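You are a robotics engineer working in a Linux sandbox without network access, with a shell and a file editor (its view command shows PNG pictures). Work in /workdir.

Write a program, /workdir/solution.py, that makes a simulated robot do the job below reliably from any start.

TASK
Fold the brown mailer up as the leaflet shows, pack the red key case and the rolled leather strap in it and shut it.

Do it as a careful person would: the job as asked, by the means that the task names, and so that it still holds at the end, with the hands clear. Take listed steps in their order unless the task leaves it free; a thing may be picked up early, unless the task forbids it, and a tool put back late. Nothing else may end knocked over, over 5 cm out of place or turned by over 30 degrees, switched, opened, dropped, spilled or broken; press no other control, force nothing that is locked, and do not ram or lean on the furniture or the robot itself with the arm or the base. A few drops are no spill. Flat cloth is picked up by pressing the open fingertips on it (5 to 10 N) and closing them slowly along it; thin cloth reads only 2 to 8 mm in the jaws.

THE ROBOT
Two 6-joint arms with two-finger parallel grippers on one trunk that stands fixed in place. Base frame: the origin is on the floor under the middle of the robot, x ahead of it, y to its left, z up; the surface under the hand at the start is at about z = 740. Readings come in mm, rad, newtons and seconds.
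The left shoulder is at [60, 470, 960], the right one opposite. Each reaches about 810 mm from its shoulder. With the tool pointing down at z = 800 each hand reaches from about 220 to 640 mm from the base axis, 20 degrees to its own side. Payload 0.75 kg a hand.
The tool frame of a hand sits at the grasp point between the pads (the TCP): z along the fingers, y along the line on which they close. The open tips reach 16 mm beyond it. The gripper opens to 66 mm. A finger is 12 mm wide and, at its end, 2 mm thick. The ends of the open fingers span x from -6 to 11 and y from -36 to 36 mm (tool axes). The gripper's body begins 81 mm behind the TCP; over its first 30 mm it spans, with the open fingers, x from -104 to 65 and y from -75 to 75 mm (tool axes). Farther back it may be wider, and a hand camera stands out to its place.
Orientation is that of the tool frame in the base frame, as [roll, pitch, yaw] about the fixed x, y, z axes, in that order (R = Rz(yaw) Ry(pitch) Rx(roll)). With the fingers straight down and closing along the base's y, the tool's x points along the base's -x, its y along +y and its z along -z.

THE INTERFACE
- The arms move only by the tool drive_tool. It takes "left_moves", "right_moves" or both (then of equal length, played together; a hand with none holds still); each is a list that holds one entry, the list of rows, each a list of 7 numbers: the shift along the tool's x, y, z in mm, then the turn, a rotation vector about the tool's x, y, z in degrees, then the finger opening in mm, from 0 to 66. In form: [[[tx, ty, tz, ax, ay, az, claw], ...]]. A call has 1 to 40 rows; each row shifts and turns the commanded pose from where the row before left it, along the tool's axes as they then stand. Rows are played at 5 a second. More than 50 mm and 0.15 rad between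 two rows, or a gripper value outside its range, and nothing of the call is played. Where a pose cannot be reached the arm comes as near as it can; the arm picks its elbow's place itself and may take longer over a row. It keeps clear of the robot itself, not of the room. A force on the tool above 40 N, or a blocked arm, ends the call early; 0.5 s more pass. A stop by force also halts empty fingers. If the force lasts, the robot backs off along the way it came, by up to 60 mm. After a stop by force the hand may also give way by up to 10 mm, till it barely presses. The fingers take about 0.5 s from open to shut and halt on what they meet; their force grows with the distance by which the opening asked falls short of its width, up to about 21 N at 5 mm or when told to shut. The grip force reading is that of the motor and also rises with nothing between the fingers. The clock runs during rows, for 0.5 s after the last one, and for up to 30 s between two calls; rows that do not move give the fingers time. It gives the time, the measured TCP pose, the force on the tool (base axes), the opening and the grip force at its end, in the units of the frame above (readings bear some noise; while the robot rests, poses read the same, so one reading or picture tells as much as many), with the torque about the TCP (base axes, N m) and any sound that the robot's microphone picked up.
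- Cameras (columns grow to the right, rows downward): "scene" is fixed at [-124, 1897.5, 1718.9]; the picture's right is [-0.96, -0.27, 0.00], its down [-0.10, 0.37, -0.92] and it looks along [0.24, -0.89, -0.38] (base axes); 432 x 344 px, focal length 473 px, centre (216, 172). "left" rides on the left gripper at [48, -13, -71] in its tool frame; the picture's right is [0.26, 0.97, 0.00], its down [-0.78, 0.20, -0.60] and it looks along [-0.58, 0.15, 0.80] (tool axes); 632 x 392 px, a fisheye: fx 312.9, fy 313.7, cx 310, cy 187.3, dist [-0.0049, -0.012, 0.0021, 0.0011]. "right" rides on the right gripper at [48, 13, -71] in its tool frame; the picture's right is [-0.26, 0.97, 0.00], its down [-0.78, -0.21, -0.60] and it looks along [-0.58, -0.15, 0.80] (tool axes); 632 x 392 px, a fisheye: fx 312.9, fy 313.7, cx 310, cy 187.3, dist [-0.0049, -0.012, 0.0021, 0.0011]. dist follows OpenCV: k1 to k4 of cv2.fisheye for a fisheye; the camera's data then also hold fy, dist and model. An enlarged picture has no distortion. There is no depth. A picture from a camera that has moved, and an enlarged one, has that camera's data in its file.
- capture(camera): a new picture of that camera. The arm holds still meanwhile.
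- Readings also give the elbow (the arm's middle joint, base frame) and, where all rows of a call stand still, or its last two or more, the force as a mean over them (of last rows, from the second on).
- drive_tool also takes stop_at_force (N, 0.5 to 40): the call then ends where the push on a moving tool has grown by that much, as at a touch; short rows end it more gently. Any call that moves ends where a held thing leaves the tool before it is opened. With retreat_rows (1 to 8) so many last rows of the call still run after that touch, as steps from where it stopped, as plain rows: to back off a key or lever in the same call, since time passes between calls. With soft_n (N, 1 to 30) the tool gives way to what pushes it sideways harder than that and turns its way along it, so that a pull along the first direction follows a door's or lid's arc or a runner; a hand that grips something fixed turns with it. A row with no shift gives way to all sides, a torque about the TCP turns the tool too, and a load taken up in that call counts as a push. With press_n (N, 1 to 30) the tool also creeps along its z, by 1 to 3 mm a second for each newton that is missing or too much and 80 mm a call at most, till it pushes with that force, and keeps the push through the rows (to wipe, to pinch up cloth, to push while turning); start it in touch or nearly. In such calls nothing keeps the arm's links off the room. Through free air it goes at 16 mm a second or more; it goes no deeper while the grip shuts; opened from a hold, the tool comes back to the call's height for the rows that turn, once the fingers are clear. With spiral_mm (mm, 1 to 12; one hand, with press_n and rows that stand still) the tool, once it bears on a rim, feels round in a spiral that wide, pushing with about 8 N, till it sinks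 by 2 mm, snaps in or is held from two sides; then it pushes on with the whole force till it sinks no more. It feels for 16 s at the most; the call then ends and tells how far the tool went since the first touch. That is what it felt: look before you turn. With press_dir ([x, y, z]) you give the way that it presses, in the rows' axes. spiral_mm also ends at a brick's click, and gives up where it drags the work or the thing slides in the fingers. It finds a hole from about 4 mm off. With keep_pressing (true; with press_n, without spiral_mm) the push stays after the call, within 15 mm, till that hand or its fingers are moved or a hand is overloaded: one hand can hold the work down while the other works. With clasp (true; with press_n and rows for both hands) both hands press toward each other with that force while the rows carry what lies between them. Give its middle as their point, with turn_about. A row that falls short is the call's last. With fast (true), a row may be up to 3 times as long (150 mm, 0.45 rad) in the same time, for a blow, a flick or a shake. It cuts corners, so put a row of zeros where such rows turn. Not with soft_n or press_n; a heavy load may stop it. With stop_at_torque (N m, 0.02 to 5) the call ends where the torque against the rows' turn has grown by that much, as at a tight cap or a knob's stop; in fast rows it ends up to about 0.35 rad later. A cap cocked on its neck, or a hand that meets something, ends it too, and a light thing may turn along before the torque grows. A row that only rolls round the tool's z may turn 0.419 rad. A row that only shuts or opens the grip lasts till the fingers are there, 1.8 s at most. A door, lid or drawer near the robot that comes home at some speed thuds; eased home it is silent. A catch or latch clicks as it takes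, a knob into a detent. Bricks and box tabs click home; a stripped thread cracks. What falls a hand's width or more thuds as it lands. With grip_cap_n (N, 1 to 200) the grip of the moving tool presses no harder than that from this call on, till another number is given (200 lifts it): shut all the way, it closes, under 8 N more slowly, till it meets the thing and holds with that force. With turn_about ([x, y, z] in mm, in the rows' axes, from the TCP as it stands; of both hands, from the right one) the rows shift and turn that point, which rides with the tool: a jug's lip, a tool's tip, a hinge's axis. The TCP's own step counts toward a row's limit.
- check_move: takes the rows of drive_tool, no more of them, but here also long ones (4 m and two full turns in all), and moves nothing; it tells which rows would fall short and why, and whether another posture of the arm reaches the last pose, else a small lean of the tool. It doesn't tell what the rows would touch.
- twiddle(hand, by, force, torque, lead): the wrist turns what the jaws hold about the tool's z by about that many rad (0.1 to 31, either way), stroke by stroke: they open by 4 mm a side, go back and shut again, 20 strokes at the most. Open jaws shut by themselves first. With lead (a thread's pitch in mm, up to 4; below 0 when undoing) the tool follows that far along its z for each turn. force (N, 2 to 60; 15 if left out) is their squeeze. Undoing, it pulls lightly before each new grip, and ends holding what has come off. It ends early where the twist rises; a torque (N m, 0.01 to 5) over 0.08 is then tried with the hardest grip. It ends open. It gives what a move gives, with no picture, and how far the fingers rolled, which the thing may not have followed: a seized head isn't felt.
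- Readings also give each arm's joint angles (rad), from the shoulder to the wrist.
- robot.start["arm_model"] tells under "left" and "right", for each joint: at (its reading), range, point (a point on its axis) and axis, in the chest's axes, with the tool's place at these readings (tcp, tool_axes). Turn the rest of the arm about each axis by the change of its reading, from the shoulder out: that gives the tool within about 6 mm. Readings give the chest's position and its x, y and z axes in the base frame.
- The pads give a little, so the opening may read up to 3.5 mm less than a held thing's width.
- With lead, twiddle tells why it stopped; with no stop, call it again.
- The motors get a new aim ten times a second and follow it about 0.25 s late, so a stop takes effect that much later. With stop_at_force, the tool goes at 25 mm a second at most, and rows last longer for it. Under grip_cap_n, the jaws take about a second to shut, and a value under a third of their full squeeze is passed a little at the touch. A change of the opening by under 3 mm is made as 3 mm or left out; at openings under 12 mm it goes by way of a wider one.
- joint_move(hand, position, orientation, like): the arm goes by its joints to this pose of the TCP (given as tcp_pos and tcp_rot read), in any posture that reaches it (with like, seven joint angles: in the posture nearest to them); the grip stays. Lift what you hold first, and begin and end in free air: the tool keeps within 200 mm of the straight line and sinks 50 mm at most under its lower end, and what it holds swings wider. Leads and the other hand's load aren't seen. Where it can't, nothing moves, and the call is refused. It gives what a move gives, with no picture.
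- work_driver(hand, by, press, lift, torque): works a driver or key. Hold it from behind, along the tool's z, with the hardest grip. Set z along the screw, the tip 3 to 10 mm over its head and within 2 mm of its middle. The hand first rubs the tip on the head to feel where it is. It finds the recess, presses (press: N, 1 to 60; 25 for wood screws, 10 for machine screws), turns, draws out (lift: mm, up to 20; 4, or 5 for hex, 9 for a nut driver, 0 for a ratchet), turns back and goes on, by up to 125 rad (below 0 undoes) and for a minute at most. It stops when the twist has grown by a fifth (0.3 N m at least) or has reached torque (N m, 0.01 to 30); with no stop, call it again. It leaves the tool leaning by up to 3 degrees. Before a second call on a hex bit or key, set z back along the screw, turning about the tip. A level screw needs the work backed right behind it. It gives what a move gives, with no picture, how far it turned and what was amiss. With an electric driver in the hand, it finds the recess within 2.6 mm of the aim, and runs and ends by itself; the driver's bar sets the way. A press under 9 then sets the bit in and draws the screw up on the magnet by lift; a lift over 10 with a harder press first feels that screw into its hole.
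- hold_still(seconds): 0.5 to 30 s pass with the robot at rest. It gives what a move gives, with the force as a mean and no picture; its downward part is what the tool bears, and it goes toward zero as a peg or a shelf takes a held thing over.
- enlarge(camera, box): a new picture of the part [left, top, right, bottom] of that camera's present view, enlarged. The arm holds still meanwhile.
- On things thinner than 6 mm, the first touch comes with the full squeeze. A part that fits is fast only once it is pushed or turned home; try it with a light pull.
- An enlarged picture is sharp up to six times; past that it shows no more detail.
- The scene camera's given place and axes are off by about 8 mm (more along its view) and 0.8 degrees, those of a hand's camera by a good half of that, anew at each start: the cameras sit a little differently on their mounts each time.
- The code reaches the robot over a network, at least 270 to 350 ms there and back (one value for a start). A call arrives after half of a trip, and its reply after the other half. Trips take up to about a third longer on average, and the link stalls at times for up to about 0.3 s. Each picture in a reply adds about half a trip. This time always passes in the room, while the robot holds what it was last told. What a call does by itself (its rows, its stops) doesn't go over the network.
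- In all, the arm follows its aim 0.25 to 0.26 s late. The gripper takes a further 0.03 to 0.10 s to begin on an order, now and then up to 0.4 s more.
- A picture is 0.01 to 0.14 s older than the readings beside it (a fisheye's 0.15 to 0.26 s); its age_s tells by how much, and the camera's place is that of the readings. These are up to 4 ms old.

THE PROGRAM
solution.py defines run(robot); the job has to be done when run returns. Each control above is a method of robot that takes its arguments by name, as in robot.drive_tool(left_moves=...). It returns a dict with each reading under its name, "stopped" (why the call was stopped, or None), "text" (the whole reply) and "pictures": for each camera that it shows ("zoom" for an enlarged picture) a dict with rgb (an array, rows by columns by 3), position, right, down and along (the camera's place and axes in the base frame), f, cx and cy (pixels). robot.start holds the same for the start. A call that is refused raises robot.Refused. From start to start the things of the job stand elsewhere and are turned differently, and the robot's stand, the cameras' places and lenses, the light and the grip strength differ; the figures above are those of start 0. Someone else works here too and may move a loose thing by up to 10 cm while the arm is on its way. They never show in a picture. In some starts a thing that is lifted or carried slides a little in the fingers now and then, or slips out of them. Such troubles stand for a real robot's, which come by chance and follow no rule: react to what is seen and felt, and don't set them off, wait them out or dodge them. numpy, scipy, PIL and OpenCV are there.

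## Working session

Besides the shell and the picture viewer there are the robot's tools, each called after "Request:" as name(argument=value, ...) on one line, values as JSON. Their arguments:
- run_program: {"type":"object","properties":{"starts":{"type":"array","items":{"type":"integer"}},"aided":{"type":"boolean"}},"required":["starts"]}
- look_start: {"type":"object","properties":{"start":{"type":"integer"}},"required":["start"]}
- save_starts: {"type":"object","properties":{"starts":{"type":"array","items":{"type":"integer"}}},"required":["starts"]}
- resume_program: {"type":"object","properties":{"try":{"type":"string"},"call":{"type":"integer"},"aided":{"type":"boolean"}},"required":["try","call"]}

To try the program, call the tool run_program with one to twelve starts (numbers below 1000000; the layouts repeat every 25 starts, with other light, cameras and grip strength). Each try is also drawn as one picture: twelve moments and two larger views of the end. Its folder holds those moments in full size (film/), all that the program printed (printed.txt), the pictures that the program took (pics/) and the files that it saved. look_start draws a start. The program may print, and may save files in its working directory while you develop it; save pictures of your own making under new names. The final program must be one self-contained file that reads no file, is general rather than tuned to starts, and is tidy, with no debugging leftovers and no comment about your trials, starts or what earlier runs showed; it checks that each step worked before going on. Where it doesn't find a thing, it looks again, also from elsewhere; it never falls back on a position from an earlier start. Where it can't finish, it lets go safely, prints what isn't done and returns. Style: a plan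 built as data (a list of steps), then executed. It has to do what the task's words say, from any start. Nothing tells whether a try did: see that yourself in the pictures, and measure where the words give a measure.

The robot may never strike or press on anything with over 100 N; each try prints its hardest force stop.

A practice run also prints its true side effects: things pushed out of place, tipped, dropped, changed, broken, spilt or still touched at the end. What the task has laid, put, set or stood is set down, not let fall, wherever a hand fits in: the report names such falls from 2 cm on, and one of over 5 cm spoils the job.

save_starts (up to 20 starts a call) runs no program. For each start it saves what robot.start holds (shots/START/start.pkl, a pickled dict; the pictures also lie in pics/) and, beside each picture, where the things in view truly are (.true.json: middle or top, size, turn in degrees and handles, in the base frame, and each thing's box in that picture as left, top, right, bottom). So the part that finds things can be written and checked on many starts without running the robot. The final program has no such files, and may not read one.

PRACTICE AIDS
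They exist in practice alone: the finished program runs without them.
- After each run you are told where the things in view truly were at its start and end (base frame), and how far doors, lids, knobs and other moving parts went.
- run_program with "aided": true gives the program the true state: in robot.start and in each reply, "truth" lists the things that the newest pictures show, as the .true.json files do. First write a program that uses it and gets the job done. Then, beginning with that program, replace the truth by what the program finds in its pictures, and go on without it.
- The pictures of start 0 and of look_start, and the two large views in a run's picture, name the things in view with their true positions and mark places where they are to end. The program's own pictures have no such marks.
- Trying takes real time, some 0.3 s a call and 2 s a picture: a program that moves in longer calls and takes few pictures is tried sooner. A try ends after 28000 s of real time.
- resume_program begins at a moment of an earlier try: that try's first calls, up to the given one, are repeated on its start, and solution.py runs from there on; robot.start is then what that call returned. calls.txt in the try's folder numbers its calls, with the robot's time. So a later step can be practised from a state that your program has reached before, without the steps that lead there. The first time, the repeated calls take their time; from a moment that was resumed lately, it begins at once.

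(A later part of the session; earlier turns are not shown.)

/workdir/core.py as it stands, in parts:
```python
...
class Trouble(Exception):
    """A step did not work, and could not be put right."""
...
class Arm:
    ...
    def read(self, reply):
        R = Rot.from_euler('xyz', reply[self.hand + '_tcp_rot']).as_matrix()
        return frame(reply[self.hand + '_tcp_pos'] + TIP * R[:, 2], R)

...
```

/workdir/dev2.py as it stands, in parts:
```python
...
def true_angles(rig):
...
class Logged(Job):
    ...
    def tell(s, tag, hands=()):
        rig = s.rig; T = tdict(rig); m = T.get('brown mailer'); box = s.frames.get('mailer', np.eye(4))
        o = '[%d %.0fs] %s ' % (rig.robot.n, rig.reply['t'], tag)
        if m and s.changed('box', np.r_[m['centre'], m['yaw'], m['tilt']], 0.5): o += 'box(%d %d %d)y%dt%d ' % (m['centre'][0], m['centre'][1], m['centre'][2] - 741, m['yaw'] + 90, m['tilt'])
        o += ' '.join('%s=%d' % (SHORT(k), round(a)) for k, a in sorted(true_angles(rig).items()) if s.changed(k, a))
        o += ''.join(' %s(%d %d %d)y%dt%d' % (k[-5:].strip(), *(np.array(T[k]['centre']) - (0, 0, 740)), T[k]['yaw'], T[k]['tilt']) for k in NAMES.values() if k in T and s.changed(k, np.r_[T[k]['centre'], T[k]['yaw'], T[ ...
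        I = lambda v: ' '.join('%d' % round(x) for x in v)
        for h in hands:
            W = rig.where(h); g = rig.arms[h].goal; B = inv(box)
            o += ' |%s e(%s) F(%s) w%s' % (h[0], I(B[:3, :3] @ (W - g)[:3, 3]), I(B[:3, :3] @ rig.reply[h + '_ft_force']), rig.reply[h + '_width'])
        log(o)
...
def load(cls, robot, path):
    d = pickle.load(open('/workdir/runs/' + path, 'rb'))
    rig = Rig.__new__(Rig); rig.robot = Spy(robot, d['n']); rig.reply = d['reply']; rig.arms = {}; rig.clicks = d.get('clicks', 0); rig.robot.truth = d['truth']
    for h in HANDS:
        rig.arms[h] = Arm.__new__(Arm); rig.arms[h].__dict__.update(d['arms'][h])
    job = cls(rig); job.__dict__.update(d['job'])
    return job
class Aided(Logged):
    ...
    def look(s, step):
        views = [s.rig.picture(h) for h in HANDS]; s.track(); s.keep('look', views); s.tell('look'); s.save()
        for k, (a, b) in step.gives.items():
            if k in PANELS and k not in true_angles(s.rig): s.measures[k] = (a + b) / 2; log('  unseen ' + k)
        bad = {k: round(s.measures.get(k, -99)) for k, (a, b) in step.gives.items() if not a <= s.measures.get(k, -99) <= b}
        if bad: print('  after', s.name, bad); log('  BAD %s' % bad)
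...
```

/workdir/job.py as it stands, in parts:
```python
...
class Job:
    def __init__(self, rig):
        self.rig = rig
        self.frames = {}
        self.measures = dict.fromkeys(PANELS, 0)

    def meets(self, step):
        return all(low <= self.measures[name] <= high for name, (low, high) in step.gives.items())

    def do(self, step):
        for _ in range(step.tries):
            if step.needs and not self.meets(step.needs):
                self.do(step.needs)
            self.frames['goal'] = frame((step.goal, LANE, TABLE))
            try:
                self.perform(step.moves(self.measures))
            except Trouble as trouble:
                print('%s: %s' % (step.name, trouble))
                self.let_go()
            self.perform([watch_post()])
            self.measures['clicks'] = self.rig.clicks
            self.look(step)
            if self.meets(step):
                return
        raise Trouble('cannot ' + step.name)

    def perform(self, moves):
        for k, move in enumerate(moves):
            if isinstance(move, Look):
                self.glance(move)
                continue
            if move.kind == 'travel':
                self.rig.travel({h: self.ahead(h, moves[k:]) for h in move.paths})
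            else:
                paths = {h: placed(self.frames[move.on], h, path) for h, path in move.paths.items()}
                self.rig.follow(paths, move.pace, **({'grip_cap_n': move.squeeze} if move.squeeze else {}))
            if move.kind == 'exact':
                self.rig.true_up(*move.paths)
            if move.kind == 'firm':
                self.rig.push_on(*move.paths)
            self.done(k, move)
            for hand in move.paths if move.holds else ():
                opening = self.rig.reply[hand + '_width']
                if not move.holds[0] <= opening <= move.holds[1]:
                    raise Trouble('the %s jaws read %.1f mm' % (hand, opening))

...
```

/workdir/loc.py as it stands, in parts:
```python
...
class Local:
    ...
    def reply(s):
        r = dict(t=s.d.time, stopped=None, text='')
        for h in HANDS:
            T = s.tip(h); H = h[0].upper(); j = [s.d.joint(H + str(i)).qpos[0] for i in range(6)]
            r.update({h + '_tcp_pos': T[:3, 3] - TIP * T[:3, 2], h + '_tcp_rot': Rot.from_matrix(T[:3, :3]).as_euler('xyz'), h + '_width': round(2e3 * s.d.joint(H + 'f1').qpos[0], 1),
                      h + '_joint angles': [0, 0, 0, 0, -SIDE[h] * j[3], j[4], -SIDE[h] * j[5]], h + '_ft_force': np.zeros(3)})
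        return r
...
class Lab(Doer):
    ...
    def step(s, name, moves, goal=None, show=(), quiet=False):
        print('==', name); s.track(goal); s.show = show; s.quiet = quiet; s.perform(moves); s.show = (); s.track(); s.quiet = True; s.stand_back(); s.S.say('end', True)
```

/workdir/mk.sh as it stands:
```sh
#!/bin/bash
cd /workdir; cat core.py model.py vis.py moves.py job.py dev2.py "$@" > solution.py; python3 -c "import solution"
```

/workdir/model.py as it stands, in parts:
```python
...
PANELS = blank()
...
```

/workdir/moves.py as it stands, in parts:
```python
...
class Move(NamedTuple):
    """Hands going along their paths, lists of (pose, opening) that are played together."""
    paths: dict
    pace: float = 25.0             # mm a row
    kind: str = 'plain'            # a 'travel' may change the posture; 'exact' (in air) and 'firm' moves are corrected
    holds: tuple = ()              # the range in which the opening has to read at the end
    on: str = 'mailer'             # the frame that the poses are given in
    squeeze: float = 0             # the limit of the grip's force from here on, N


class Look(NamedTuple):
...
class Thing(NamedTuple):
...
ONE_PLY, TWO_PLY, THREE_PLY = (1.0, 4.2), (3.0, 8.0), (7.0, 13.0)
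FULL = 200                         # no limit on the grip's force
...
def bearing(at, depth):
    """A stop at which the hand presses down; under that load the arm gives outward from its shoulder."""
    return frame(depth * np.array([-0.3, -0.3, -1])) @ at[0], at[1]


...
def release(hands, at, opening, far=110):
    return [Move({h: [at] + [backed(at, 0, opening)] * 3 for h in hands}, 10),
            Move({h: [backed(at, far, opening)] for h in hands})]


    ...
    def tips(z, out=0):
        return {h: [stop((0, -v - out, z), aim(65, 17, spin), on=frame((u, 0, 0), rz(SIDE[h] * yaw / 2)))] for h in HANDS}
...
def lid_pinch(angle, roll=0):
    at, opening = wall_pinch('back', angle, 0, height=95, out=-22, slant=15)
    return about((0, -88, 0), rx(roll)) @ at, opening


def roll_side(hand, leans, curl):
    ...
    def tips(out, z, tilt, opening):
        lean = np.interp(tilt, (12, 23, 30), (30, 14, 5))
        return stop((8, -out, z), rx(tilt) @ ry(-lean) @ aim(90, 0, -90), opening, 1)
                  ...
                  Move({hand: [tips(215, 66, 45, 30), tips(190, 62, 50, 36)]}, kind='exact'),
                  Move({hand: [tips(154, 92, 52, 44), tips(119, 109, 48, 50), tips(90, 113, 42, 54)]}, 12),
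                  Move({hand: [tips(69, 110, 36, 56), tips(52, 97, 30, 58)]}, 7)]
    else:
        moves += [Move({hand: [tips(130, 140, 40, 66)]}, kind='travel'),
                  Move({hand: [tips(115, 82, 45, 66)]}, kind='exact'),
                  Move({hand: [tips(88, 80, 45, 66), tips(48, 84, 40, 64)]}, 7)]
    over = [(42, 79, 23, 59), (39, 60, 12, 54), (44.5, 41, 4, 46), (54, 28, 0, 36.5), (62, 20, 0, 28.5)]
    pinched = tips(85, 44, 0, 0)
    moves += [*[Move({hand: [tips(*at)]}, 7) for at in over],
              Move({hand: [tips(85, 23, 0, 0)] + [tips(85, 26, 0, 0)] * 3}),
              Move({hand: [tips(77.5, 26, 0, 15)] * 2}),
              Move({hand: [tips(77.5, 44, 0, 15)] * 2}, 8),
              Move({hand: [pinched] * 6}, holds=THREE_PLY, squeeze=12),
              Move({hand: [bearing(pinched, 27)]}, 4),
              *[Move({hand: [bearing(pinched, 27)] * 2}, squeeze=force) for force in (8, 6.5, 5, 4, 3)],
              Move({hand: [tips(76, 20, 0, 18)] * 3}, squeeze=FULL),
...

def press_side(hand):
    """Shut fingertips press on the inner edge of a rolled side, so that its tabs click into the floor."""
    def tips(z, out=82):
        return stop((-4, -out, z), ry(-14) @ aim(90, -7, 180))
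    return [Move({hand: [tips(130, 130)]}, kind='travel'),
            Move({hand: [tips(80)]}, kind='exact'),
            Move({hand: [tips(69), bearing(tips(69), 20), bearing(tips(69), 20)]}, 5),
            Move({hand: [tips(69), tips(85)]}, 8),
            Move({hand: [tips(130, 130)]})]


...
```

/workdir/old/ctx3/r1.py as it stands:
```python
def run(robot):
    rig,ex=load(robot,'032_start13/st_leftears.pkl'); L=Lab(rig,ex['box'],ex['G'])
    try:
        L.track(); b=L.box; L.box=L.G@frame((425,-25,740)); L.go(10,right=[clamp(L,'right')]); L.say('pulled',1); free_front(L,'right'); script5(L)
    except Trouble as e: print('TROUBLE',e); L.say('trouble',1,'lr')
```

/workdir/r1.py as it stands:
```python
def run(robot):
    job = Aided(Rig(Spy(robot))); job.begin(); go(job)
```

View /workdir/pics/a.png

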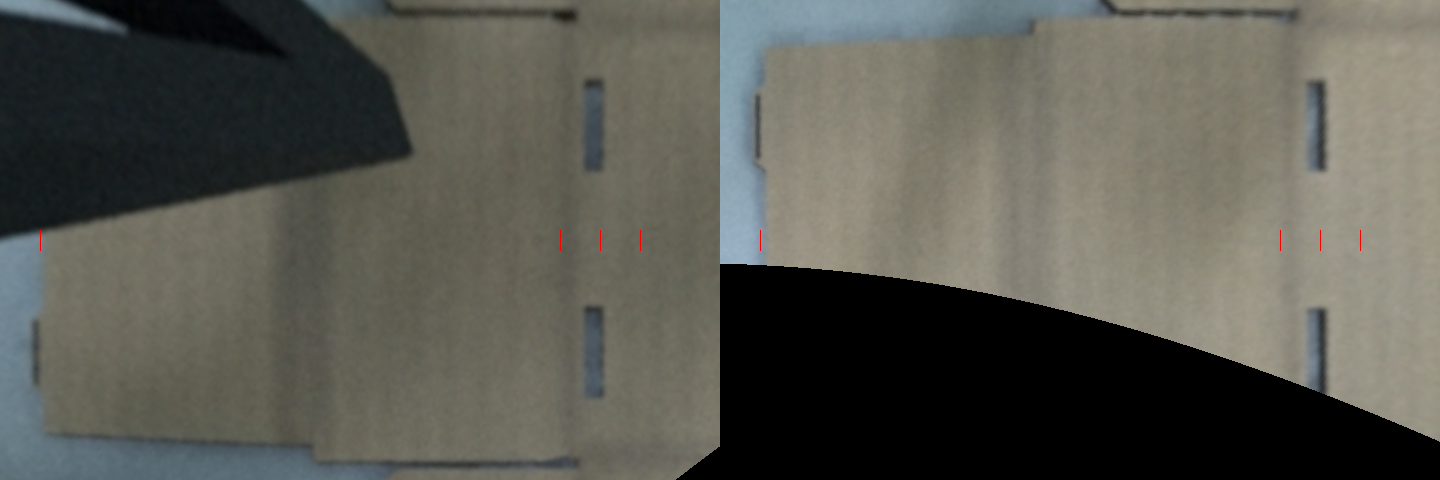

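```bash
cd /workdir && cp moves.py old/moves_057.py && python3 - <<'E'
import re
s = open('moves.py').read()
a = s.index("    pinched = tips(85, 44, 0, 0)")
b = s.index("def press_side")
s = s[:a] + '''    pinched = tips(85, 26, 0, 0)
    moves += [Move({hand: [tips(*at)]}, 7) for at in over] + [Move({hand: [tips(85, 23, 0, 0)] + [pinched] * 3})]
    for k, force in enumerate((5, 6.5, 4, 8)):
        moves += [move._replace(spare=True) for move in (
            Move({hand: [tips(77.5, z, 0, 15) for z in ((10, 10, 36, 26) if k else (26, 26))]}, 8),
            Move({hand: [pinched] * 6}, holds=THREE_PLY, squeeze=force),
            Move({hand: [bearing(pinched, 12)]}, 4),
            Move({hand: [bearing(pinched, 22)]}, 4),
            Move({hand: [bearing(pinched, 32)]}, 4))]
    moves += [Move({hand: [tips(76, 10, 0, 18)] * 3}, squeeze=FULL),
              Move({hand: [tips(72, 14, 0, 26), tips(72, 100, 0, 26), tips(115, 130, 0, 26)]})]
    return moves + release([holder], lid_pinch(89), 40)


''' + s[b:]
s = s.replace("""    squeeze: float = 0             # the limit of the grip's force from here on, N
""", """    squeeze: float = 0             # the limit of the grip's force from here on, N
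    spare: bool = False            # left out once two tabs have clicked
""")
open('moves.py', 'w').write(s)
s = open('job.py').read()
s = s.replace("""    def perform(self, moves):
        for k, move in enumerate(moves):
""", """    def perform(self, moves):
        clicks = self.rig.clicks
        for k, move in enumerate(moves):
""").replace("""                continue
            if move.kind == 'travel':""", """                continue
            if move.spare and self.rig.clicks >= clicks + 2:
                continue
            if move.kind == 'travel':""")
s = s.replace("""        for _ in range(step.tries):
            if step.needs""", """        for _ in range(step.tries):
            if self.meets(step):
                return
            if step.needs""").replace("""            self.look(step)
            if self.meets(step):
                return
        raise Trouble('cannot ' + step.name)""", """            self.look(step)
        if not self.meets(step):
            raise Trouble('cannot ' + step.name)""")
s = s.replace("self.measures = dict.fromkeys(PANELS, 0)", "self.measures = dict.fromkeys([*PANELS, 'clicks'], 0)")
open('job.py', 'w').write(s)
s = open('dev2.py').read()
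s = s.replace("""        I = lambda v""", """        A = true_angles(rig)
        for h in hands:
            if A.get(h + ' inner', 0) > 90 and rig.reply[h + '_width'] < 20 and s.index < 12: o += ' {%.1f %.1f %.1f}' % (A.get(h + ' outer', 0), A.get(h + ' top', 0), A[h + ' inner'] + A.get(h + ' top', 0))
        I = lambda v""")
open('dev2.py', 'w').write(s)
E
./mk.sh r1.py; python3 - <<'E'
import pickle
d=pickle.load(open('/workdir/runs/057_start2/st_256.pkl','rb'))
for t in d['truth']: print(t)
E
```

```text
{'name': 'brown mailer', 'centre': [435.0, -35.0, 741.0], 'size': [176.0, 108.0, 3.0], 'yaw': -91.0, 'tilt': 0, 'foot_top_z': [740.0, 743.0]}
{'name': 'red key case', 'centre': [342.0, -438.0, 748.0], 'size': [85.0, 46.0, 16.0], 'yaw': 87.0, 'tilt': 0, 'foot_top_z': [740.0, 756.0]}
{'name': 'brown mailer inside', 'top': [439.0, -35.0, 743.0], 'size': [132.0, 81.0], 'yaw': -91.0}
{'name': 'rolled leather strap', 'centre': [370.0, 283.0, 751.0], 'size': [54.0, 54.0, 22.0], 'yaw': -90.0, 'tilt': 0, 'foot_top_z': [740.0, 762.0]}
{'name': 'brown mailer left lid wing', 'centre': [489.0, 64.0, 857.0], 'handles': [[489.0, 87.0, 868.0]], 'moves': 'turns', 'axis': [-0.03, 0.0, 1.0], 'pivot': [488.0, 41.0, 855.0], 'now': 0.1, 'shut_open': [90.0, 0.0]}
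{'name': 'brown mailer right lid wing', 'centre': [484.0, -136.0, 857.0], 'handles': [[483.0, -159.0, 868.0]], 'moves': 'turns', 'axis': [0.03, 0.0, -1.0], 'pivot': [484.0, -113.0, 855.0], 'now': 0.1, 'shut_open': [90.0, 0.0]}
{'name': 'brown mailer left wall top', 'centre': [437.0, 51.0, 806.0], 'moves': 'turns', 'axis': [1.0, -0.03, 0.0], 'pivot': [437.0, 54.0, 805.0], 'now': 69.6, 'shut_open': [90.0, 0.0]}
{'name': 'brown mailer left front ear', 'centre': [402.0, 51.0, 775.0], 'handles': [[421.0, 51.0, 773.0]], 'moves': 'turns', 'axis': [0.14, 0.0, -0.99], 'pivot': [379.0, 52.0, 773.0], 'now': 89.6, 'shut_open': [90.0, 0.0]}
{'name': 'brown mailer right front ear', 'centre': [398.0, -117.0, 775.0], 'handles': [[417.0, -115.0, 773.0]], 'moves': 'turns', 'axis': [-0.14, 0.0, 0.99], 'pivot': [374.0, -118.0, 773.0], 'now': 95.0, 'shut_open': [90.0, 0.0]}
{'name': 'brown mailer left outer wall', 'centre': [437.0, 54.0, 773.0], 'moves': 'turns', 'axis': [1.0, -0.03, 0.0], 'pivot': [437.0, 54.0, 741.0], 'now': 89.7, 'shut_open': [90.0, 0.0]}
{'name': 'brown mailer left inner wall', 'centre': [437.0, 46.0, 776.0], 'handles': [[437.0, 44.0, 753.0]], 'moves': 'turns', 'axis': [1.0, -0.03, 0.0], 'pivot': [437.0, 48.0, 807.0], 'now': 106.9, 'shut_open': [90.0, 0.0]}
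{'name': 'brown mailer right inner wall', 'centre': [430.0, -224.0, 742.0], 'handles': [[430.0, -247.0, 742.0]], 'moves': 'turns', 'axis': [-1.0, 0.03, 0.0], 'pivot': [431.0, -193.0, 742.0], 'now': -0.1, 'shut_open': [90.0, 0.0]}
{'name': 'brown mailer right wall top', 'centre': [431.0, -189.0, 742.0], 'moves': 'turns', 'axis': [-1.0, 0.03, 0.0], 'pivot': [431.0, -186.0, 742.0], 'now': 0.0, 'shut_open': [90.0, 0.0]}
{'name': 'brown mailer right outer wall', 'centre': [432.0, -155.0, 742.0], 'moves': 'turns', 'axis': [-1.0, 0.03, 0.0], 'pivot': [433.0, -123.0, 741.0], 'now': 0.0, 'shut_open': [90.0, 0.0]}
{'name': 'brown mailer left back ear', 'centre': [467.0, 50.0, 771.0], 'handles': [[449.0, 50.0, 767.0]], 'moves': 'turns', 'axis': [-0.02, 0.0, 1.0], 'pivot': [491.0, 49.0, 774.0], 'now': 89.5, 'shut_open': [90.0, 0.0]}
{'name': 'brown mailer right back ear', 'centre': [463.0, -119.0, 771.0], 'handles': [[445.0, -118.0, 767.0]], 'moves': 'turns', 'axis': [0.02, 0.0, -1.0], 'pivot': [486.0, -121.0, 774.0], 'now': 92.8, 'shut_open': [90.0, 0.0]}
```

Request:
run_program(starts=[3,4,16], aided=true)

```text
start 3: the program ran to its end; ended at 1006 s after 459 calls; force stops 0; side effects: none; picture: runs/058_start3/film.png
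truly, at the start (base frame, mm): brown mailer middle [330.0, -109.0, 741.0], turned -59.0 degrees; red key case middle [357.0, -441.0, 748.0], turned 80.0 degrees; brown mailer inside top [334.0, -107.0, 743.0], turned -59.0 degrees; rolled leather strap middle [370.0, 283.0, 751.0], turned -90.0 degrees; brown mailer left outer wall middle [269.0, -5.0, 741.0], turned to -0.0 degrees (shut 90.0, open 0.0); brown mailer left wall top middle [251.0, 25.0, 741.0], turned to 0.0 degrees (shut 90.0, open 0.0); brown mailer left back ear middle [347.0, 28.0, 741.0], turned to 0.0 degrees (shut 90.0, open 0.0); brown mailer left inner wall middle [234.0, 54.0, 741.0], turned to 0.0 degrees (shut 90.0, open 0.0); brown mailer left front ear middle [202.0, -58.0, 741.0], turned to -0.0 degrees (shut 90.0, open 0.0); brown mailer right front ear middle [313.0, -245.0, 741.0], turned to -0.0 degrees (shut 90.0, open 0.0); brown mailer back wall middle [404.0, -65.0, 741.0], turned to -0.0 degrees (shut 90.0, open 0.0); brown mailer right inner wall middle [426.0, -271.0, 741.0], turned to 0.0 degrees (shut 90.0, open 0.0); brown mailer left lid wing middle [425.0, 64.0, 741.0], turned to 0.0 degrees (shut 90.0, open 0.0); brown mailer right wall top middle [409.0, -242.0, 741.0], turned to 0.0 degrees (shut 90.0, open 0.0); brown mailer right outer wall middle [391.0, -212.0, 741.0], turned to -0.0 degrees (shut 90.0, open 0.0); brown mailer front wall middle [257.0, -152.0, 741.0], turned to 0.0 degrees (shut 90.0, open 0.0)
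truly, at the end (base frame, mm): brown mailer right wall top middle [391.0, -114.0, 805.0], turned to 81.3 degrees (shut 90.0, open 0.0); brown mailer left wall top middle [384.0, 56.0, 805.0], turned to 79.0 degrees (shut 90.0, open 0.0); brown mailer right lid wing middle [390.0, -105.0, 782.0], turned to 91.8 degrees (shut 90.0, open 0.0); brown mailer right outer wall middle [391.0, -117.0, 773.0], turned to 89.6 degrees (shut 90.0, open 0.0); brown mailer left outer wall middle [384.0, 59.0, 773.0], turned to 89.7 degrees (shut 90.0, open 0.0); brown mailer left lid wing middle [384.0, 46.0, 782.0], turned to 93.7 degrees (shut 90.0, open 0.0); brown mailer right inner wall middle [390.0, -110.0, 775.0], turned to 98.0 degrees (shut 90.0, open 0.0); brown mailer left inner wall middle [384.0, 52.0, 775.0], turned to 100.2 degrees (shut 90.0, open 0.0); brown mailer lid middle [388.0, -29.0, 805.0], turned to 88.6 degrees (shut 90.0, open 0.0); brown mailer tuck flap middle [336.0, -31.0, 777.0], turned to 91.0 degrees (shut 90.0, open 0.0); brown mailer front wall middle [333.0, -31.0, 773.0], turned to 89.3 degrees (shut 90.0, open 0.0)
truly, parts that move: brown mailer left outer wall turns from 90 (shut) to 0 (open) degrees: -0 at the start, -0 to 90.5 on the way, 89.7 at the end; brown mailer left wall top turns from 90 (shut) to 0 (open) degrees: 0 at the start, 0 to 86.2 on the way, 79 at the end; brown mailer left back ear turns from 90 (shut) to 0 (open) degrees: 0 at the start, -37.6 to 172 on the way, 89.5 at the end; brown mailer left inner wall turns from 90 (shut) to 0 (open) degrees: 0 at the start, 0 to 111.9 on the way, 100.2 at the end; brown mailer left front ear turns from 90 (shut) to 0 (open) degrees: -0 at the start, -37.4 to 172 on the way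, 89.5 at the end; brown mailer right front ear turns from 90 (shut) to 0 (open) degrees: -0 at the start, -36.7 to 172 on the way, 89.5 at the end; brown mailer back wall turns from 90 (shut) to 0 (open) degrees: -0 at the start, -0 to 150.1 on the way, 91 at the end; brown mailer right inner wall turns from 90 (shut) to 0 (open) degrees: 0 at the start, 0 to 109.4 on the way, 98 at the end
  after q0 {'yaw': 10}
roll the left side over its ears: the left jaws read 13.3 mm
  let go at s8 261
  after s8 {'left outer': 52, 'left top': 48, 'left inner': 63}
all done 1005

start 4: the program ran to its end; ended at 680 s after 303 calls; force stops 0; side effects: none; picture: runs/058_start4/film.png
truly, at the start (base frame, mm): brown mailer middle [367.0, -119.0, 741.0], turned -107.0 degrees; red key case middle [349.0, -371.0, 748.0], turned -9.0 degrees; brown mailer inside top [370.0, -120.0, 743.0], turned -107.0 degrees; rolled leather strap middle [370.0, 283.0, 751.0], turned -90.0 degrees; brown mailer left front ear middle [317.0, 10.0, 741.0], turned to -0.0 degrees (shut 90.0, open 0.0); brown mailer left wall top middle [411.0, 30.0, 741.0], turned to 0.0 degrees (shut 90.0, open 0.0); brown mailer left inner wall middle [421.0, 63.0, 741.0], turned to 0.0 degrees (shut 90.0, open 0.0); brown mailer left outer wall middle [401.0, -4.0, 741.0], turned to -0.0 degrees (shut 90.0, open 0.0); brown mailer left back ear middle [478.0, -39.0, 741.0], turned to 0.0 degrees (shut 90.0, open 0.0); brown mailer front wall middle [285.0, -94.0, 741.0], turned to 0.0 degrees (shut 90.0, open 0.0); brown mailer back wall middle [449.0, -143.0, 741.0], turned to -0.0 degrees (shut 90.0, open 0.0); brown mailer right outer wall middle [332.0, -234.0, 741.0],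 turned to -0.0 degrees (shut 90.0, open 0.0); brown mailer right wall top middle [322.0, -267.0, 741.0], turned to 0.0 degrees (shut 90.0, open 0.0); brown mailer right back ear middle [416.0, -247.0, 741.0], turned to 0.0 degrees (shut 90.0, open 0.0); brown mailer left lid wing middle [558.0, -71.0, 741.0], turned to 0.0 degrees (shut 90.0, open 0.0); brown mailer right inner wall middle [312.0, -300.0, 741.0], turned to 0.0 degrees (shut 90.0, open 0.0)
truly, at the end (base frame, mm): brown mailer middle [437.0, -39.0, 741.0], turned -94.0 degrees; red key case middle [349.0, -371.0, 748.0], turned -9.0 degrees; brown mailer inside top [441.0, -39.0, 743.0], turned -94.0 degrees; rolled leather strap middle [370.0, 283.0, 751.0], turned -90.0 degrees; brown mailer left wall top middle [442.0, 46.0, 805.0], turned to 79.1 degrees (shut 90.0, open 0.0); brown mailer left lid wing middle [512.0, 56.0, 856.0], turned to -0.7 degrees (shut 90.0, open 0.0); brown mailer left front ear middle [408.0, 48.0, 774.0], turned to 89.6 degrees (shut 90.0, open 0.0); brown mailer right lid wing middle [497.0, -144.0, 856.0], turned to 0.8 degrees (shut 90.0, open 0.0); brown mailer right front ear middle [397.0, -120.0, 774.0], turned to 94.3 degrees (shut 90.0, open 0.0); brown mailer left outer wall middle [443.0, 49.0, 773.0], turned to 89.6 degrees (shut 90.0, open 0.0); brown mailer left inner wall middle [442.0, 42.0, 775.0], turned to 100.2 degrees (shut 90.0, open 0.0); brown mailer right inner wall middle [424.0, -228.0, 742.0], turned to 0.1 degrees (shut 90.0, open 0.0); brown mailer right wall top middle [426.0, -194.0, 742.0], turned to 0.1 degrees (shut 90.0, open 0.0); brown mailer left back ear middle [477.0, 43.0, 774.0], turned to 89.6 degrees (shut 90.0, open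 0.0); brown mailer right outer wall middle [428.0, -159.0, 742.0], turned to 0.4 degrees (shut 90.0, open 0.0); brown mailer right back ear middle [465.0, -125.0, 774.0], turned to 93.3 degrees (shut 90.0, open 0.0)
truly, parts that move: brown mailer left front ear turns from 90 (shut) to 0 (open) degrees: -0 at the start, -38.2 to 172 on the way, 89.6 at the end; brown mailer left wall top turns from 90 (shut) to 0 (open) degrees: 0 at the start, 0 to 79.1 on the way, 79.1 at the end; brown mailer left inner wall turns from 90 (shut) to 0 (open) degrees: 0 at the start, 0 to 111.1 on the way, 100.2 at the end; brown mailer left outer wall turns from 90 (shut) to 0 (open) degrees: -0 at the start, -0 to 90.6 on the way, 89.6 at the end; brown mailer left back ear turns from 90 (shut) to 0 (open) degrees: 0 at the start, -36.8 to 172 on the way, 89.6 at the end; brown mailer front wall turns from 90 (shut) to 0 (open) degrees: 0 at the start, 0 to 149.6 on the way, 82.7 at the end; brown mailer back wall turns from 90 (shut) to 0 (open) degrees: -0 at the start, -0.1 to 149.7 on the way, 82.7 at the end; brown mailer right outer wall turns from 90 (shut) to 0 (open) degrees: -0 at the start, -0 to 4.4 on the way, 0.4 at the end
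  after s0 {'left back ear': 10}
  after s9 {'clicks': 0}
  after s9 {'clicks': 0}
  after s9 {'clicks': 0}
GAVE UP at 9 cannot press the left side home

start 16: the program ran to its end; ended at 889 s after 425 calls; force stops 0; side effects: none; picture: runs/058_start16/film.png
truly, at the start (base frame, mm): brown mailer middle [367.0, -99.0, 741.0], turned -127.0 degrees; red key case middle [331.0, -417.0, 748.0], turned 5.0 degrees; brown mailer inside top [370.0, -101.0, 743.0], turned -127.0 degrees; rolled leather strap middle [370.0, 283.0, 751.0], turned -90.0 degrees; brown mailer left front ear middle [364.0, 38.0, 741.0], turned to -0.0 degrees (shut 90.0, open 0.0); brown mailer front wall middle [299.0, -48.0, 741.0], turned to 0.0 degrees (shut 90.0, open 0.0); brown mailer left outer wall middle [439.0, -3.0, 741.0], turned to -0.0 degrees (shut 90.0, open 0.0); brown mailer left wall top middle [460.0, 25.0, 741.0], turned to 0.0 degrees (shut 90.0, open 0.0); brown mailer left inner wall middle [480.0, 53.0, 741.0], turned to 0.0 degrees (shut 90.0, open 0.0); brown mailer left back ear middle [500.0, -62.0, 741.0], turned to 0.0 degrees (shut 90.0, open 0.0); brown mailer back wall middle [436.0, -150.0, 741.0], turned to -0.0 degrees (shut 90.0, open 0.0); brown mailer right front ear middle [235.0, -136.0, 741.0], turned to -0.0 degrees (shut 90.0, open 0.0); brown mailer right back ear middle [370.0, -236.0, 741.0], turned to 0.0 degrees (shut 90.0, open 0.0); brown mailer right outer wall middle [296.0, -195.0, 741.0], turned to -0.0 degrees (shut 90.0, open 0.0); brown mailer right wall top middle [275.0, -223.0, 741.0], turned to 0.0 degrees (shut 90.0, open 0.0); brown mailer right inner wall middle [254.0, -251.0, 741.0], turned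 to 0.0 degrees (shut 90.0, open 0.0)
truly, at the end (base frame, mm): brown mailer middle [420.0, -15.0, 741.0], turned -91.0 degrees; red key case middle [331.0, -417.0, 748.0], turned 5.0 degrees; brown mailer inside top [424.0, -15.0, 743.0], turned -91.0 degrees; rolled leather strap middle [370.0, 283.0, 751.0], turned -90.0 degrees; brown mailer left wall top middle [422.0, 112.0, 794.0], turned to 43.0 degrees (shut 90.0, open 0.0); brown mailer left inner wall middle [421.0, 82.0, 806.0], turned to 68.9 degrees (shut 90.0, open 0.0); brown mailer left front ear middle [385.0, 72.0, 775.0], turned to 87.5 degrees (shut 90.0, open 0.0); brown mailer right front ear middle [382.0, -98.0, 775.0], turned to 92.1 degrees (shut 90.0, open 0.0); brown mailer left lid wing middle [499.0, 84.0, 855.0], turned to 1.0 degrees (shut 90.0, open 0.0); brown mailer right lid wing middle [495.0, -117.0, 855.0], turned to 0.9 degrees (shut 90.0, open 0.0); brown mailer left outer wall middle [422.0, 93.0, 766.0], turned to 51.4 degrees (shut 90.0, open 0.0); brown mailer right inner wall middle [416.0, -204.0, 743.0], turned to 0.1 degrees (shut 90.0, open 0.0); brown mailer right wall top middle [417.0, -170.0, 742.0], turned to 0.3 degrees (shut 90.0, open 0.0); brown mailer left back ear middle [458.0, 69.0, 776.0], turned to 89.5 degrees (shut 90.0, open 0.0); brown mailer right outer wall middle [417.0, -135.0, 742.0], turned to 0.5 degrees (shut 90.0, open 0.0); brown mailer right back ear middle [455.0, -100.0, 776.0], turned to 92.3 degrees (shut 90.0, open 0.0)
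truly, parts that move: brown mailer left front ear turns from 90 (shut) to 0 (open) degrees: -0 at the start, -37.4 to 172 on the way, 87.5 at the end; brown mailer front wall turns from 90 (shut) to 0 (open) degrees: 0 at the start, 0 to 149.7 on the way, 81.2 at the end; brown mailer left outer wall turns from 90 (shut) to 0 (open) degrees: -0 at the start, -0.1 to 90.5 on the way, 51.4 at the end; brown mailer left wall top turns from 90 (shut) to 0 (open) degrees: 0 at the start, 0 to 78.2 on the way, 43 at the end; brown mailer left inner wall turns from 90 (shut) to 0 (open) degrees: 0 at the start, 0 to 115.4 on the way, 68.9 at the end; brown mailer left back ear turns from 90 (shut) to 0 (open) degrees: 0 at the start, -37 to 172 on the way, 89.5 at the end; brown mailer back wall turns from 90 (shut) to 0 (open) degrees: -0 at the start, -0.1 to 149.5 on the way, 77.6 at the end; brown mailer right front ear turns from 90 (shut) to 0 (open) degrees: -0 at the start, -37.2 to 172 on the way, 92.1 at the end
  after q0 {'x': 345, 'yaw': -15}
  after q0 {'yaw': -11}
  after q0 {'yaw': -8}
  after s8 {'left outer': 52, 'left top': 43, 'left inner': 68}
  after s8 {'left outer': 51, 'left top': 43, 'left inner': 69}
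  after s8 {'left outer': 52, 'left top': 43, 'left inner': 69}
  after s8 {'left outer': 51, 'left top': 43, 'left inner': 69}
GAVE UP at 8 cannot roll the left side over its ears
```

```bash
cd /workdir && f() { sed -n '/^== 8/,$p' runs/058_start$1/log.txt | grep -E '^==|\{|TEXT|BAD|LET|s9|s11' | cut -c1-170; }; echo S3; f 3 | head -48; echo S4; f 4 | head -32; echo S16; f 16 | head -24
```

```text
S3
== 8 roll the left side over its ears (call 223)
[254 566s] s8 21p box(425 -31 5)y0t2 LbackE=90 LfrontE=90 Linner=111 Ltop=69 {90.3 68.6 180.0} |l e(-1 2 -5) F(6 -10 -6) w8.3
[255 568s] s8 22p box(425 -30 4)y0t2 Linner=105 {89.6 69.4 174.7} |l e(-1 1 -5) F(-4 5 0) w15.4
[256 571s] s8 23p box(426 -30 4)y0t2 Linner=106 {89.7 69.6 176.1} |l e(-1 1 -4) F(-1 2 1) w12.7
[257 573s] s8 24p box(425 -31 4)y0t2  {89.7 69.6 176.3} |l e(3 -3 4) F(3 -5 6) w12.9
[258 575s] s8 25p box(424 -30 4)y0t2  {89.7 69.6 176.6} |l e(4 -5 8) F(3 -4 9) w13.1
[259 577s] s8 26p box(423 -30 4)y0t2 Linner=108 {90.0 69.3 177.6} |l e(5 -8 14) F(-1 2 14) w11.7
[260 580s] s8 27p box(427 -30 4)y0t2 Linner=103 Ltop=71 {89.5 71.1 174.3} |l e(-2 1 -3) F(-4 2 4) w15.0
[261 582s] s8 28p box(428 -30 4)y0t2 Linner=105 {89.6 70.2 175.3} |l e(-2 1 -3) F(-4 6 4) w13.3
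  LET GO
  BAD {'left outer': 52, 'left top': 48, 'left inner': 63}
[280 624s] s8 13p box(391 -29 3)y2t0 back=91 Linner=112 Louter=90 Ltop=68 lid=1 {90.1 68.1 180.0} |l e(-4 2 -5) F(5 -10 -9) w8.3
[281 626s] s8 14p box(391 -29 2)y2t1 back=89 Linner=109 {89.8 68.1 177.1} |l e(-4 3 -4) F(3 -6 -7) w15.4
[282 629s] s8 15p box(392 -29 2)y2t1 Linner=111 {90.0 68.8 180.0} |l e(-3 3 -3) F(4 -10 0) w9.0
[283 631s] s8 16p box(391 -29 1)y1t1 Linner=110 Ltop=70 {90.0 70.2 180.1} |l e(1 -1 7) F(0 -2 9) w9.0
[284 632s] s8 17p box(391 -30 2)y1t1 Linner=108 Ltop=72 {89.9 72.2 180.2} |l e(3 -5 10) F(3 -6 10) w9.2
[285 634s] s8 18p box(391 -29 2)y1t1 Linner=106 Ltop=74 {89.8 74.3 180.2} |l e(4 -7 14) F(2 -5 14) w9.2
[286 637s] s8 19p box(391 -31 2)y2t1 Linner=104 {89.8 74.8 179.1} |l e(-2 3 -1) F(-2 2 4) w15.2
[287 640s] s8 20p box(391 -30 2)y2t1 front=82 {89.8 74.9 180.2} |l e(-2 2 -1) F(0 -1 5) w8.7
[288 642s] s8 21p box(391 -31 2)y1t1 Ltop=77 {89.9 76.6 180.3} |l e(3 -2 10) F(0 -3 14) w8.7
[289 643s] s8 22p Linner=101 Ltop=80 {89.9 79.7 180.3} |l e(6 -6 15) F(1 -3 16) w9.2
  TEXT 290 ['heard: click, click']
[290 645s] s8 23p front=87 {89.7 80.0 180.3} |l e(8 -9 19) F(3 -6 17) w9.2
[291 647s] s8 34p box(391 -31 2)y2t1  {89.6 79.2 179.2} |l e(3 -1 7) F(-2 4 -1) w17.9
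== 9 press the left side home (call 297)
== 10 roll the right side over its ears (call 297)
[303 671s] s10 3p box(393 -31 1)y2t0  {89.6 79.2 179.2} |l e(0 1 -1) F(-6 4 4) w1.8
[304 673s] s10 4f  {89.6 79.2 179.2} |l e(0 1 -1) F(-4 3 4) w1.8
[308 684s] s10 6p box(393 -29 8)y2t5  {89.6 79.2 179.2} |l e(1 1 -1) F(0 -1 4) w1.8
[311 689s] s10 9p box(394 -30 1)y2t0 Rinner=3 Router=7 Rtop=4 {89.6 79.2 179.2} |r e(1 2 -1) F(0 -1 -7) w60.0 |l e(1 1 0) F(1 0 -6) w1.8
[323 716s] s10 21p box(397 -30 3)y1t2 front=87 RbackE=90 RfrontE=90 Rinner=109 Rtop=71 {90.0 70.8 180.2} |r e(0 2 2) F(4 5 -4) w8.3
[324 717s] s10 22p box(396 -31 3)y2t2 Rinner=100 Rtop=80 {89.6 79.5 179.3} |r e(0 1 2) F(4 5 -3) w15.4
  TEXT 325 ['heard: click, click']
[325 720s] s10 23p box(397 -30 4)y1t2 Rtop=81 {90.0 81.0 180.4} |r e(0 1 2) F(4 5 0) w8.7
[326 722s] s10 42p box(395 -29 4)y2t2 front=89 Rinner=98 {89.6 81.0 179.2} |r e(1 2 0) F(-2 -1 4) w17.7
== 11 press the right side home (call 332)
== 12 pack the key case (call 332)
== 13 pack the leather strap (call 354)
== 14 crease the flap (call 378)
== 15 crease the wings (call 406)
== 16 fold in the wings (call 429)
  TEXT 433 ['stopped in row 14 (right hand): the held thing left the tool; the commanded pose is now the measured one']
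== 17 shut the lid (call 440)
  TEXT 450 ['stopped in row 3 (right hand): the held thing left the tool; the commanded pose is now the measured one']
S4
== 8 roll the left side over its ears (call 223)
[248 553s] s8 21p box(434 -35 5)y-2t1 back=91 LbackE=90 Linner=111 Louter=90 Ltop=69 {90.2 69.0 180.0} |l e(-3 2 -4) F(8 -11 -7) w8.6
[249 555s] s8 22p box(435 -33 4)y-3t1 Linner=106 Ltop=68 {89.6 67.8 174.0} |l e(-3 1 -3) F(5 -9 -6) w14.8
[250 557s] s8 23p box(436 -34 4)y-2t2 Linner=111 Ltop=69 {90.0 69.2 180.0} |l e(-2 2 -2) F(6 -9 -1) w9.1
[251 559s] s8 24p box(435 -35 4)y-3t2  {90.0 69.5 180.0} |l e(3 -2 7) F(1 -1 9) w9.1
[252 561s] s8 25p box(434 -34 4)y-3t2 Ltop=70 {90.0 70.4 180.1} |l e(1 -4 5) F(2 -3 7) w9.4
[253 563s] s8 26p Linner=110 {90.0 70.5 180.1} |l e(4 -8 14) F(1 -2 16) w9.1
[254 566s] s8 27p box(436 -36 4)y-3t2  {89.9 70.0 179.0} |l e(-2 2 -4) F(-6 9 3) w15.1
[255 569s] s8 28p  {90.1 69.3 180.0} |l e(-1 1 -4) F(-2 4 3) w8.8
[256 571s] s8 29p box(436 -36 4)y-3t3  {90.3 69.7 180.0} |l e(3 -3 6) F(3 -4 8) w8.8
[257 572s] s8 30p  {90.3 70.6 180.0} |l e(6 -6 12) F(4 -4 12) w8.8
[258 574s] s8 31p box(435 -36 4)y-3t3 Ltop=72 {90.2 71.8 180.2} |l e(6 -9 15) F(3 -6 12) w9.1
[259 577s] s8 32p box(435 -36 5)y-3t3 Linner=108 {89.9 71.0 179.0} |l e(-1 -1 -1) F(-1 0 3) w14.8
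[260 580s] s8 33p box(436 -37 5)y-3t3 Linner=111 Ltop=69 {90.3 68.9 180.0} |l e(-1 1 -3) F(-6 8 4) w9.1
[261 582s] s8 34p  {90.0 69.5 180.0} |l e(2 -3 5) F(3 -4 6) w9.4
[262 583s] s8 35p box(434 -36 5)y-3t3 Linner=110 Ltop=70 {90.0 70.5 180.1} |l e(2 -5 7) F(2 -3 8) w9.4
[263 585s] s8 36p box(434 -35 5)y-3t3  {90.0 70.9 180.1} |l e(4 -9 14) F(2 -3 16) w9.1
[264 588s] s8 37p box(435 -37 5)y-3t3  {89.9 70.1 179.0} |l e(-1 0 -1) F(0 0 3) w15.1
[265 591s] s8 38p box(435 -36 5)y-2t3 Linner=111 Ltop=69 {90.3 69.0 180.0} |l e(-2 1 -2) F(-4 6 4) w8.6
[266 592s] s8 39p box(436 -37 5)y-3t3  {90.3 69.4 180.0} |l e(3 -4 9) F(0 -1 14) w8.6
[267 594s] s8 40p box(436 -38 5)y-3t3 Linner=110 Ltop=70 {90.3 70.5 180.1} |l e(6 -7 17) F(1 -2 16) w8.6
[268 596s] s8 41p Linner=108 Ltop=72 {90.3 71.9 180.1} |l e(9 -10 22) F(3 -4 18) w8.8
[269 597s] s8 42p box(436 -37 5)y-3t3  {90.0 71.3 179.1} |l e(1 -2 3) F(-6 8 4) w17.7
== 9 press the left side home (call 275)
[276 615s] s9 0t  {89.9 71.3 179.1} |l e(-1 -2 0) F(-7 8 0) w0.0
[279 620s] s9 1e box(438 -40 0)y-5t0 lid=1 {89.9 71.3 179.1} |l e(0 1 -1) F(10 -14 -3) w0.0
[280 622s] s9 2p back=82 front=82 Linner=104 Ltop=75 {90.0 74.9 179.2} |l e(5 -5 19) F(5 -7 11) w0.0
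[281 624s] s9 3p box(437 -40 0)y-4t0  {89.7 74.0 179.1} |l e(-1 0 -1) F(2 -2 -6) w0.0
[282 626s] s9 4p  {89.7 74.0 179.1} |l e(0 1 -1) F(10 -11 -2) w0.0
[283 632s] s9 0t  |l e(0 3 1) F(7 -6 -1) w66.0 |r e(-1 -2 4) F(-1 -1 -2) w65.8
  BAD {'clicks': 0}
[286 640s] s9 0t  {89.7 74.0 179.1} |l e(-1 1 1) F(-8 8 1) w0.0
S16
== 8 roll the left side over its ears (call 242)
[272 574s] s8 21p box(430 -26 4)y-1t1 LbackE=90 LfrontE=90 Linner=112 Ltop=68 {90.2 68.2 180.0} |l e(-3 1 -3) F(7 -9 -8) w8.2
[273 576s] s8 22p box(430 -24 4)y-1t1 Linner=107 Ltop=67 {89.6 67.0 173.9} |l e(-3 0 -3) F(-3 4 -1) w15.5
[274 578s] s8 23p box(431 -25 4)y-1t1 Linner=112 Ltop=68 {90.0 68.4 179.9} |l e(-3 1 -3) F(-3 5 1) w9.2
[275 580s] s8 24p box(430 -25 3)y-1t2  {90.0 68.8 180.0} |l e(0 -3 4) F(3 -3 6) w9.2
[276 582s] s8 25p box(428 -24 4)y-1t2  {90.0 69.3 180.0} |l e(-1 -5 5) F(3 -3 6) w9.2
[277 584s] s8 26p box(428 -25 4)y-1t2  {90.0 69.3 180.0} |l e(2 -8 13) F(1 -3 15) w9.2
[278 587s] s8 27p box(433 -25 4)y-2t2 Linner=108 Ltop=66 {89.6 66.1 173.7} |l e(-2 -1 0) F(-3 4 3) w14.5
[279 590s] s8 28p box(434 -26 4)y-2t2 Linner=113 lid=1 {90.1 67.1 179.9} |l e(-1 0 0) F(-3 5 5) w8.6
[280 592s] s8 29p box(433 -27 4)y-2t2 Ltop=67 lid=2 {90.2 67.3 179.9} |l e(4 -4 10) F(2 -4 12) w8.6
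[281 593s] s8 30p box(433 -28 4)y-2t2  {90.3 68.0 180.0} |l e(7 -7 18) F(2 -3 17) w8.6
[282 595s] s8 31p Linner=111 Ltop=69 {90.2 69.2 180.0} |l e(10 -11 24) F(5 -5 19) w8.6
[283 598s] s8 32p box(434 -26 4)y-2t2 Linner=108 Ltop=65 lid=0 {89.6 64.9 173.1} |l e(0 -2 1) F(1 -2 3) w14.9
[284 600s] s8 33p box(434 -27 4)y-2t2 Linner=114 Ltop=66 {90.1 66.4 179.9} |l e(0 0 0) F(0 -2 4) w8.9
[285 602s] s8 34p box(433 -27 4)y-2t2  {90.1 66.7 180.0} |l e(2 -4 7) F(2 -4 7) w9.2
[286 603s] s8 35p box(430 -26 4)y-2t2  {90.1 67.1 179.9} |l e(1 -6 9) F(2 -5 8) w9.2
[287 605s] s8 36p box(429 -25 4)y-2t2  {90.1 67.2 179.9} |l e(3 -9 13) F(1 -4 14) w9.2
[288 608s] s8 37p box(432 -26 4)y-2t2 Linner=109 lid=2 {89.7 65.6 174.3} |l e(-1 -1 0) F(-2 2 4) w14.2
[289 610s] s8 38p box(433 -27 4)y-2t2 Linner=113 {90.1 66.8 180.0} |l e(0 0 0) F(-1 2 4) w8.9
[290 612s] s8 39p box(432 -27 4)y-2t3  {90.1 66.9 179.9} |l e(3 -4 7) F(3 -3 8) w9.2
[291 614s] s8 40p box(431 -26 4)y-2t3  {90.1 67.2 179.9} |l e(2 -7 8) F(2 -5 7) w9.2
[292 616s] s8 41p box(430 -26 4)y-2t3  {90.1 67.3 179.9} |l e(4 -9 14) F(2 -4 16) w8.6
[293 618s] s8 42p box(432 -27 5)y-2t3 Linner=107 Ltop=65 {89.6 65.1 172.2} |l e(0 -4 6) F(-3 3 3) w17.8
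  BAD {'left outer': 52, 'left top': 43, 'left inner': 68}
```

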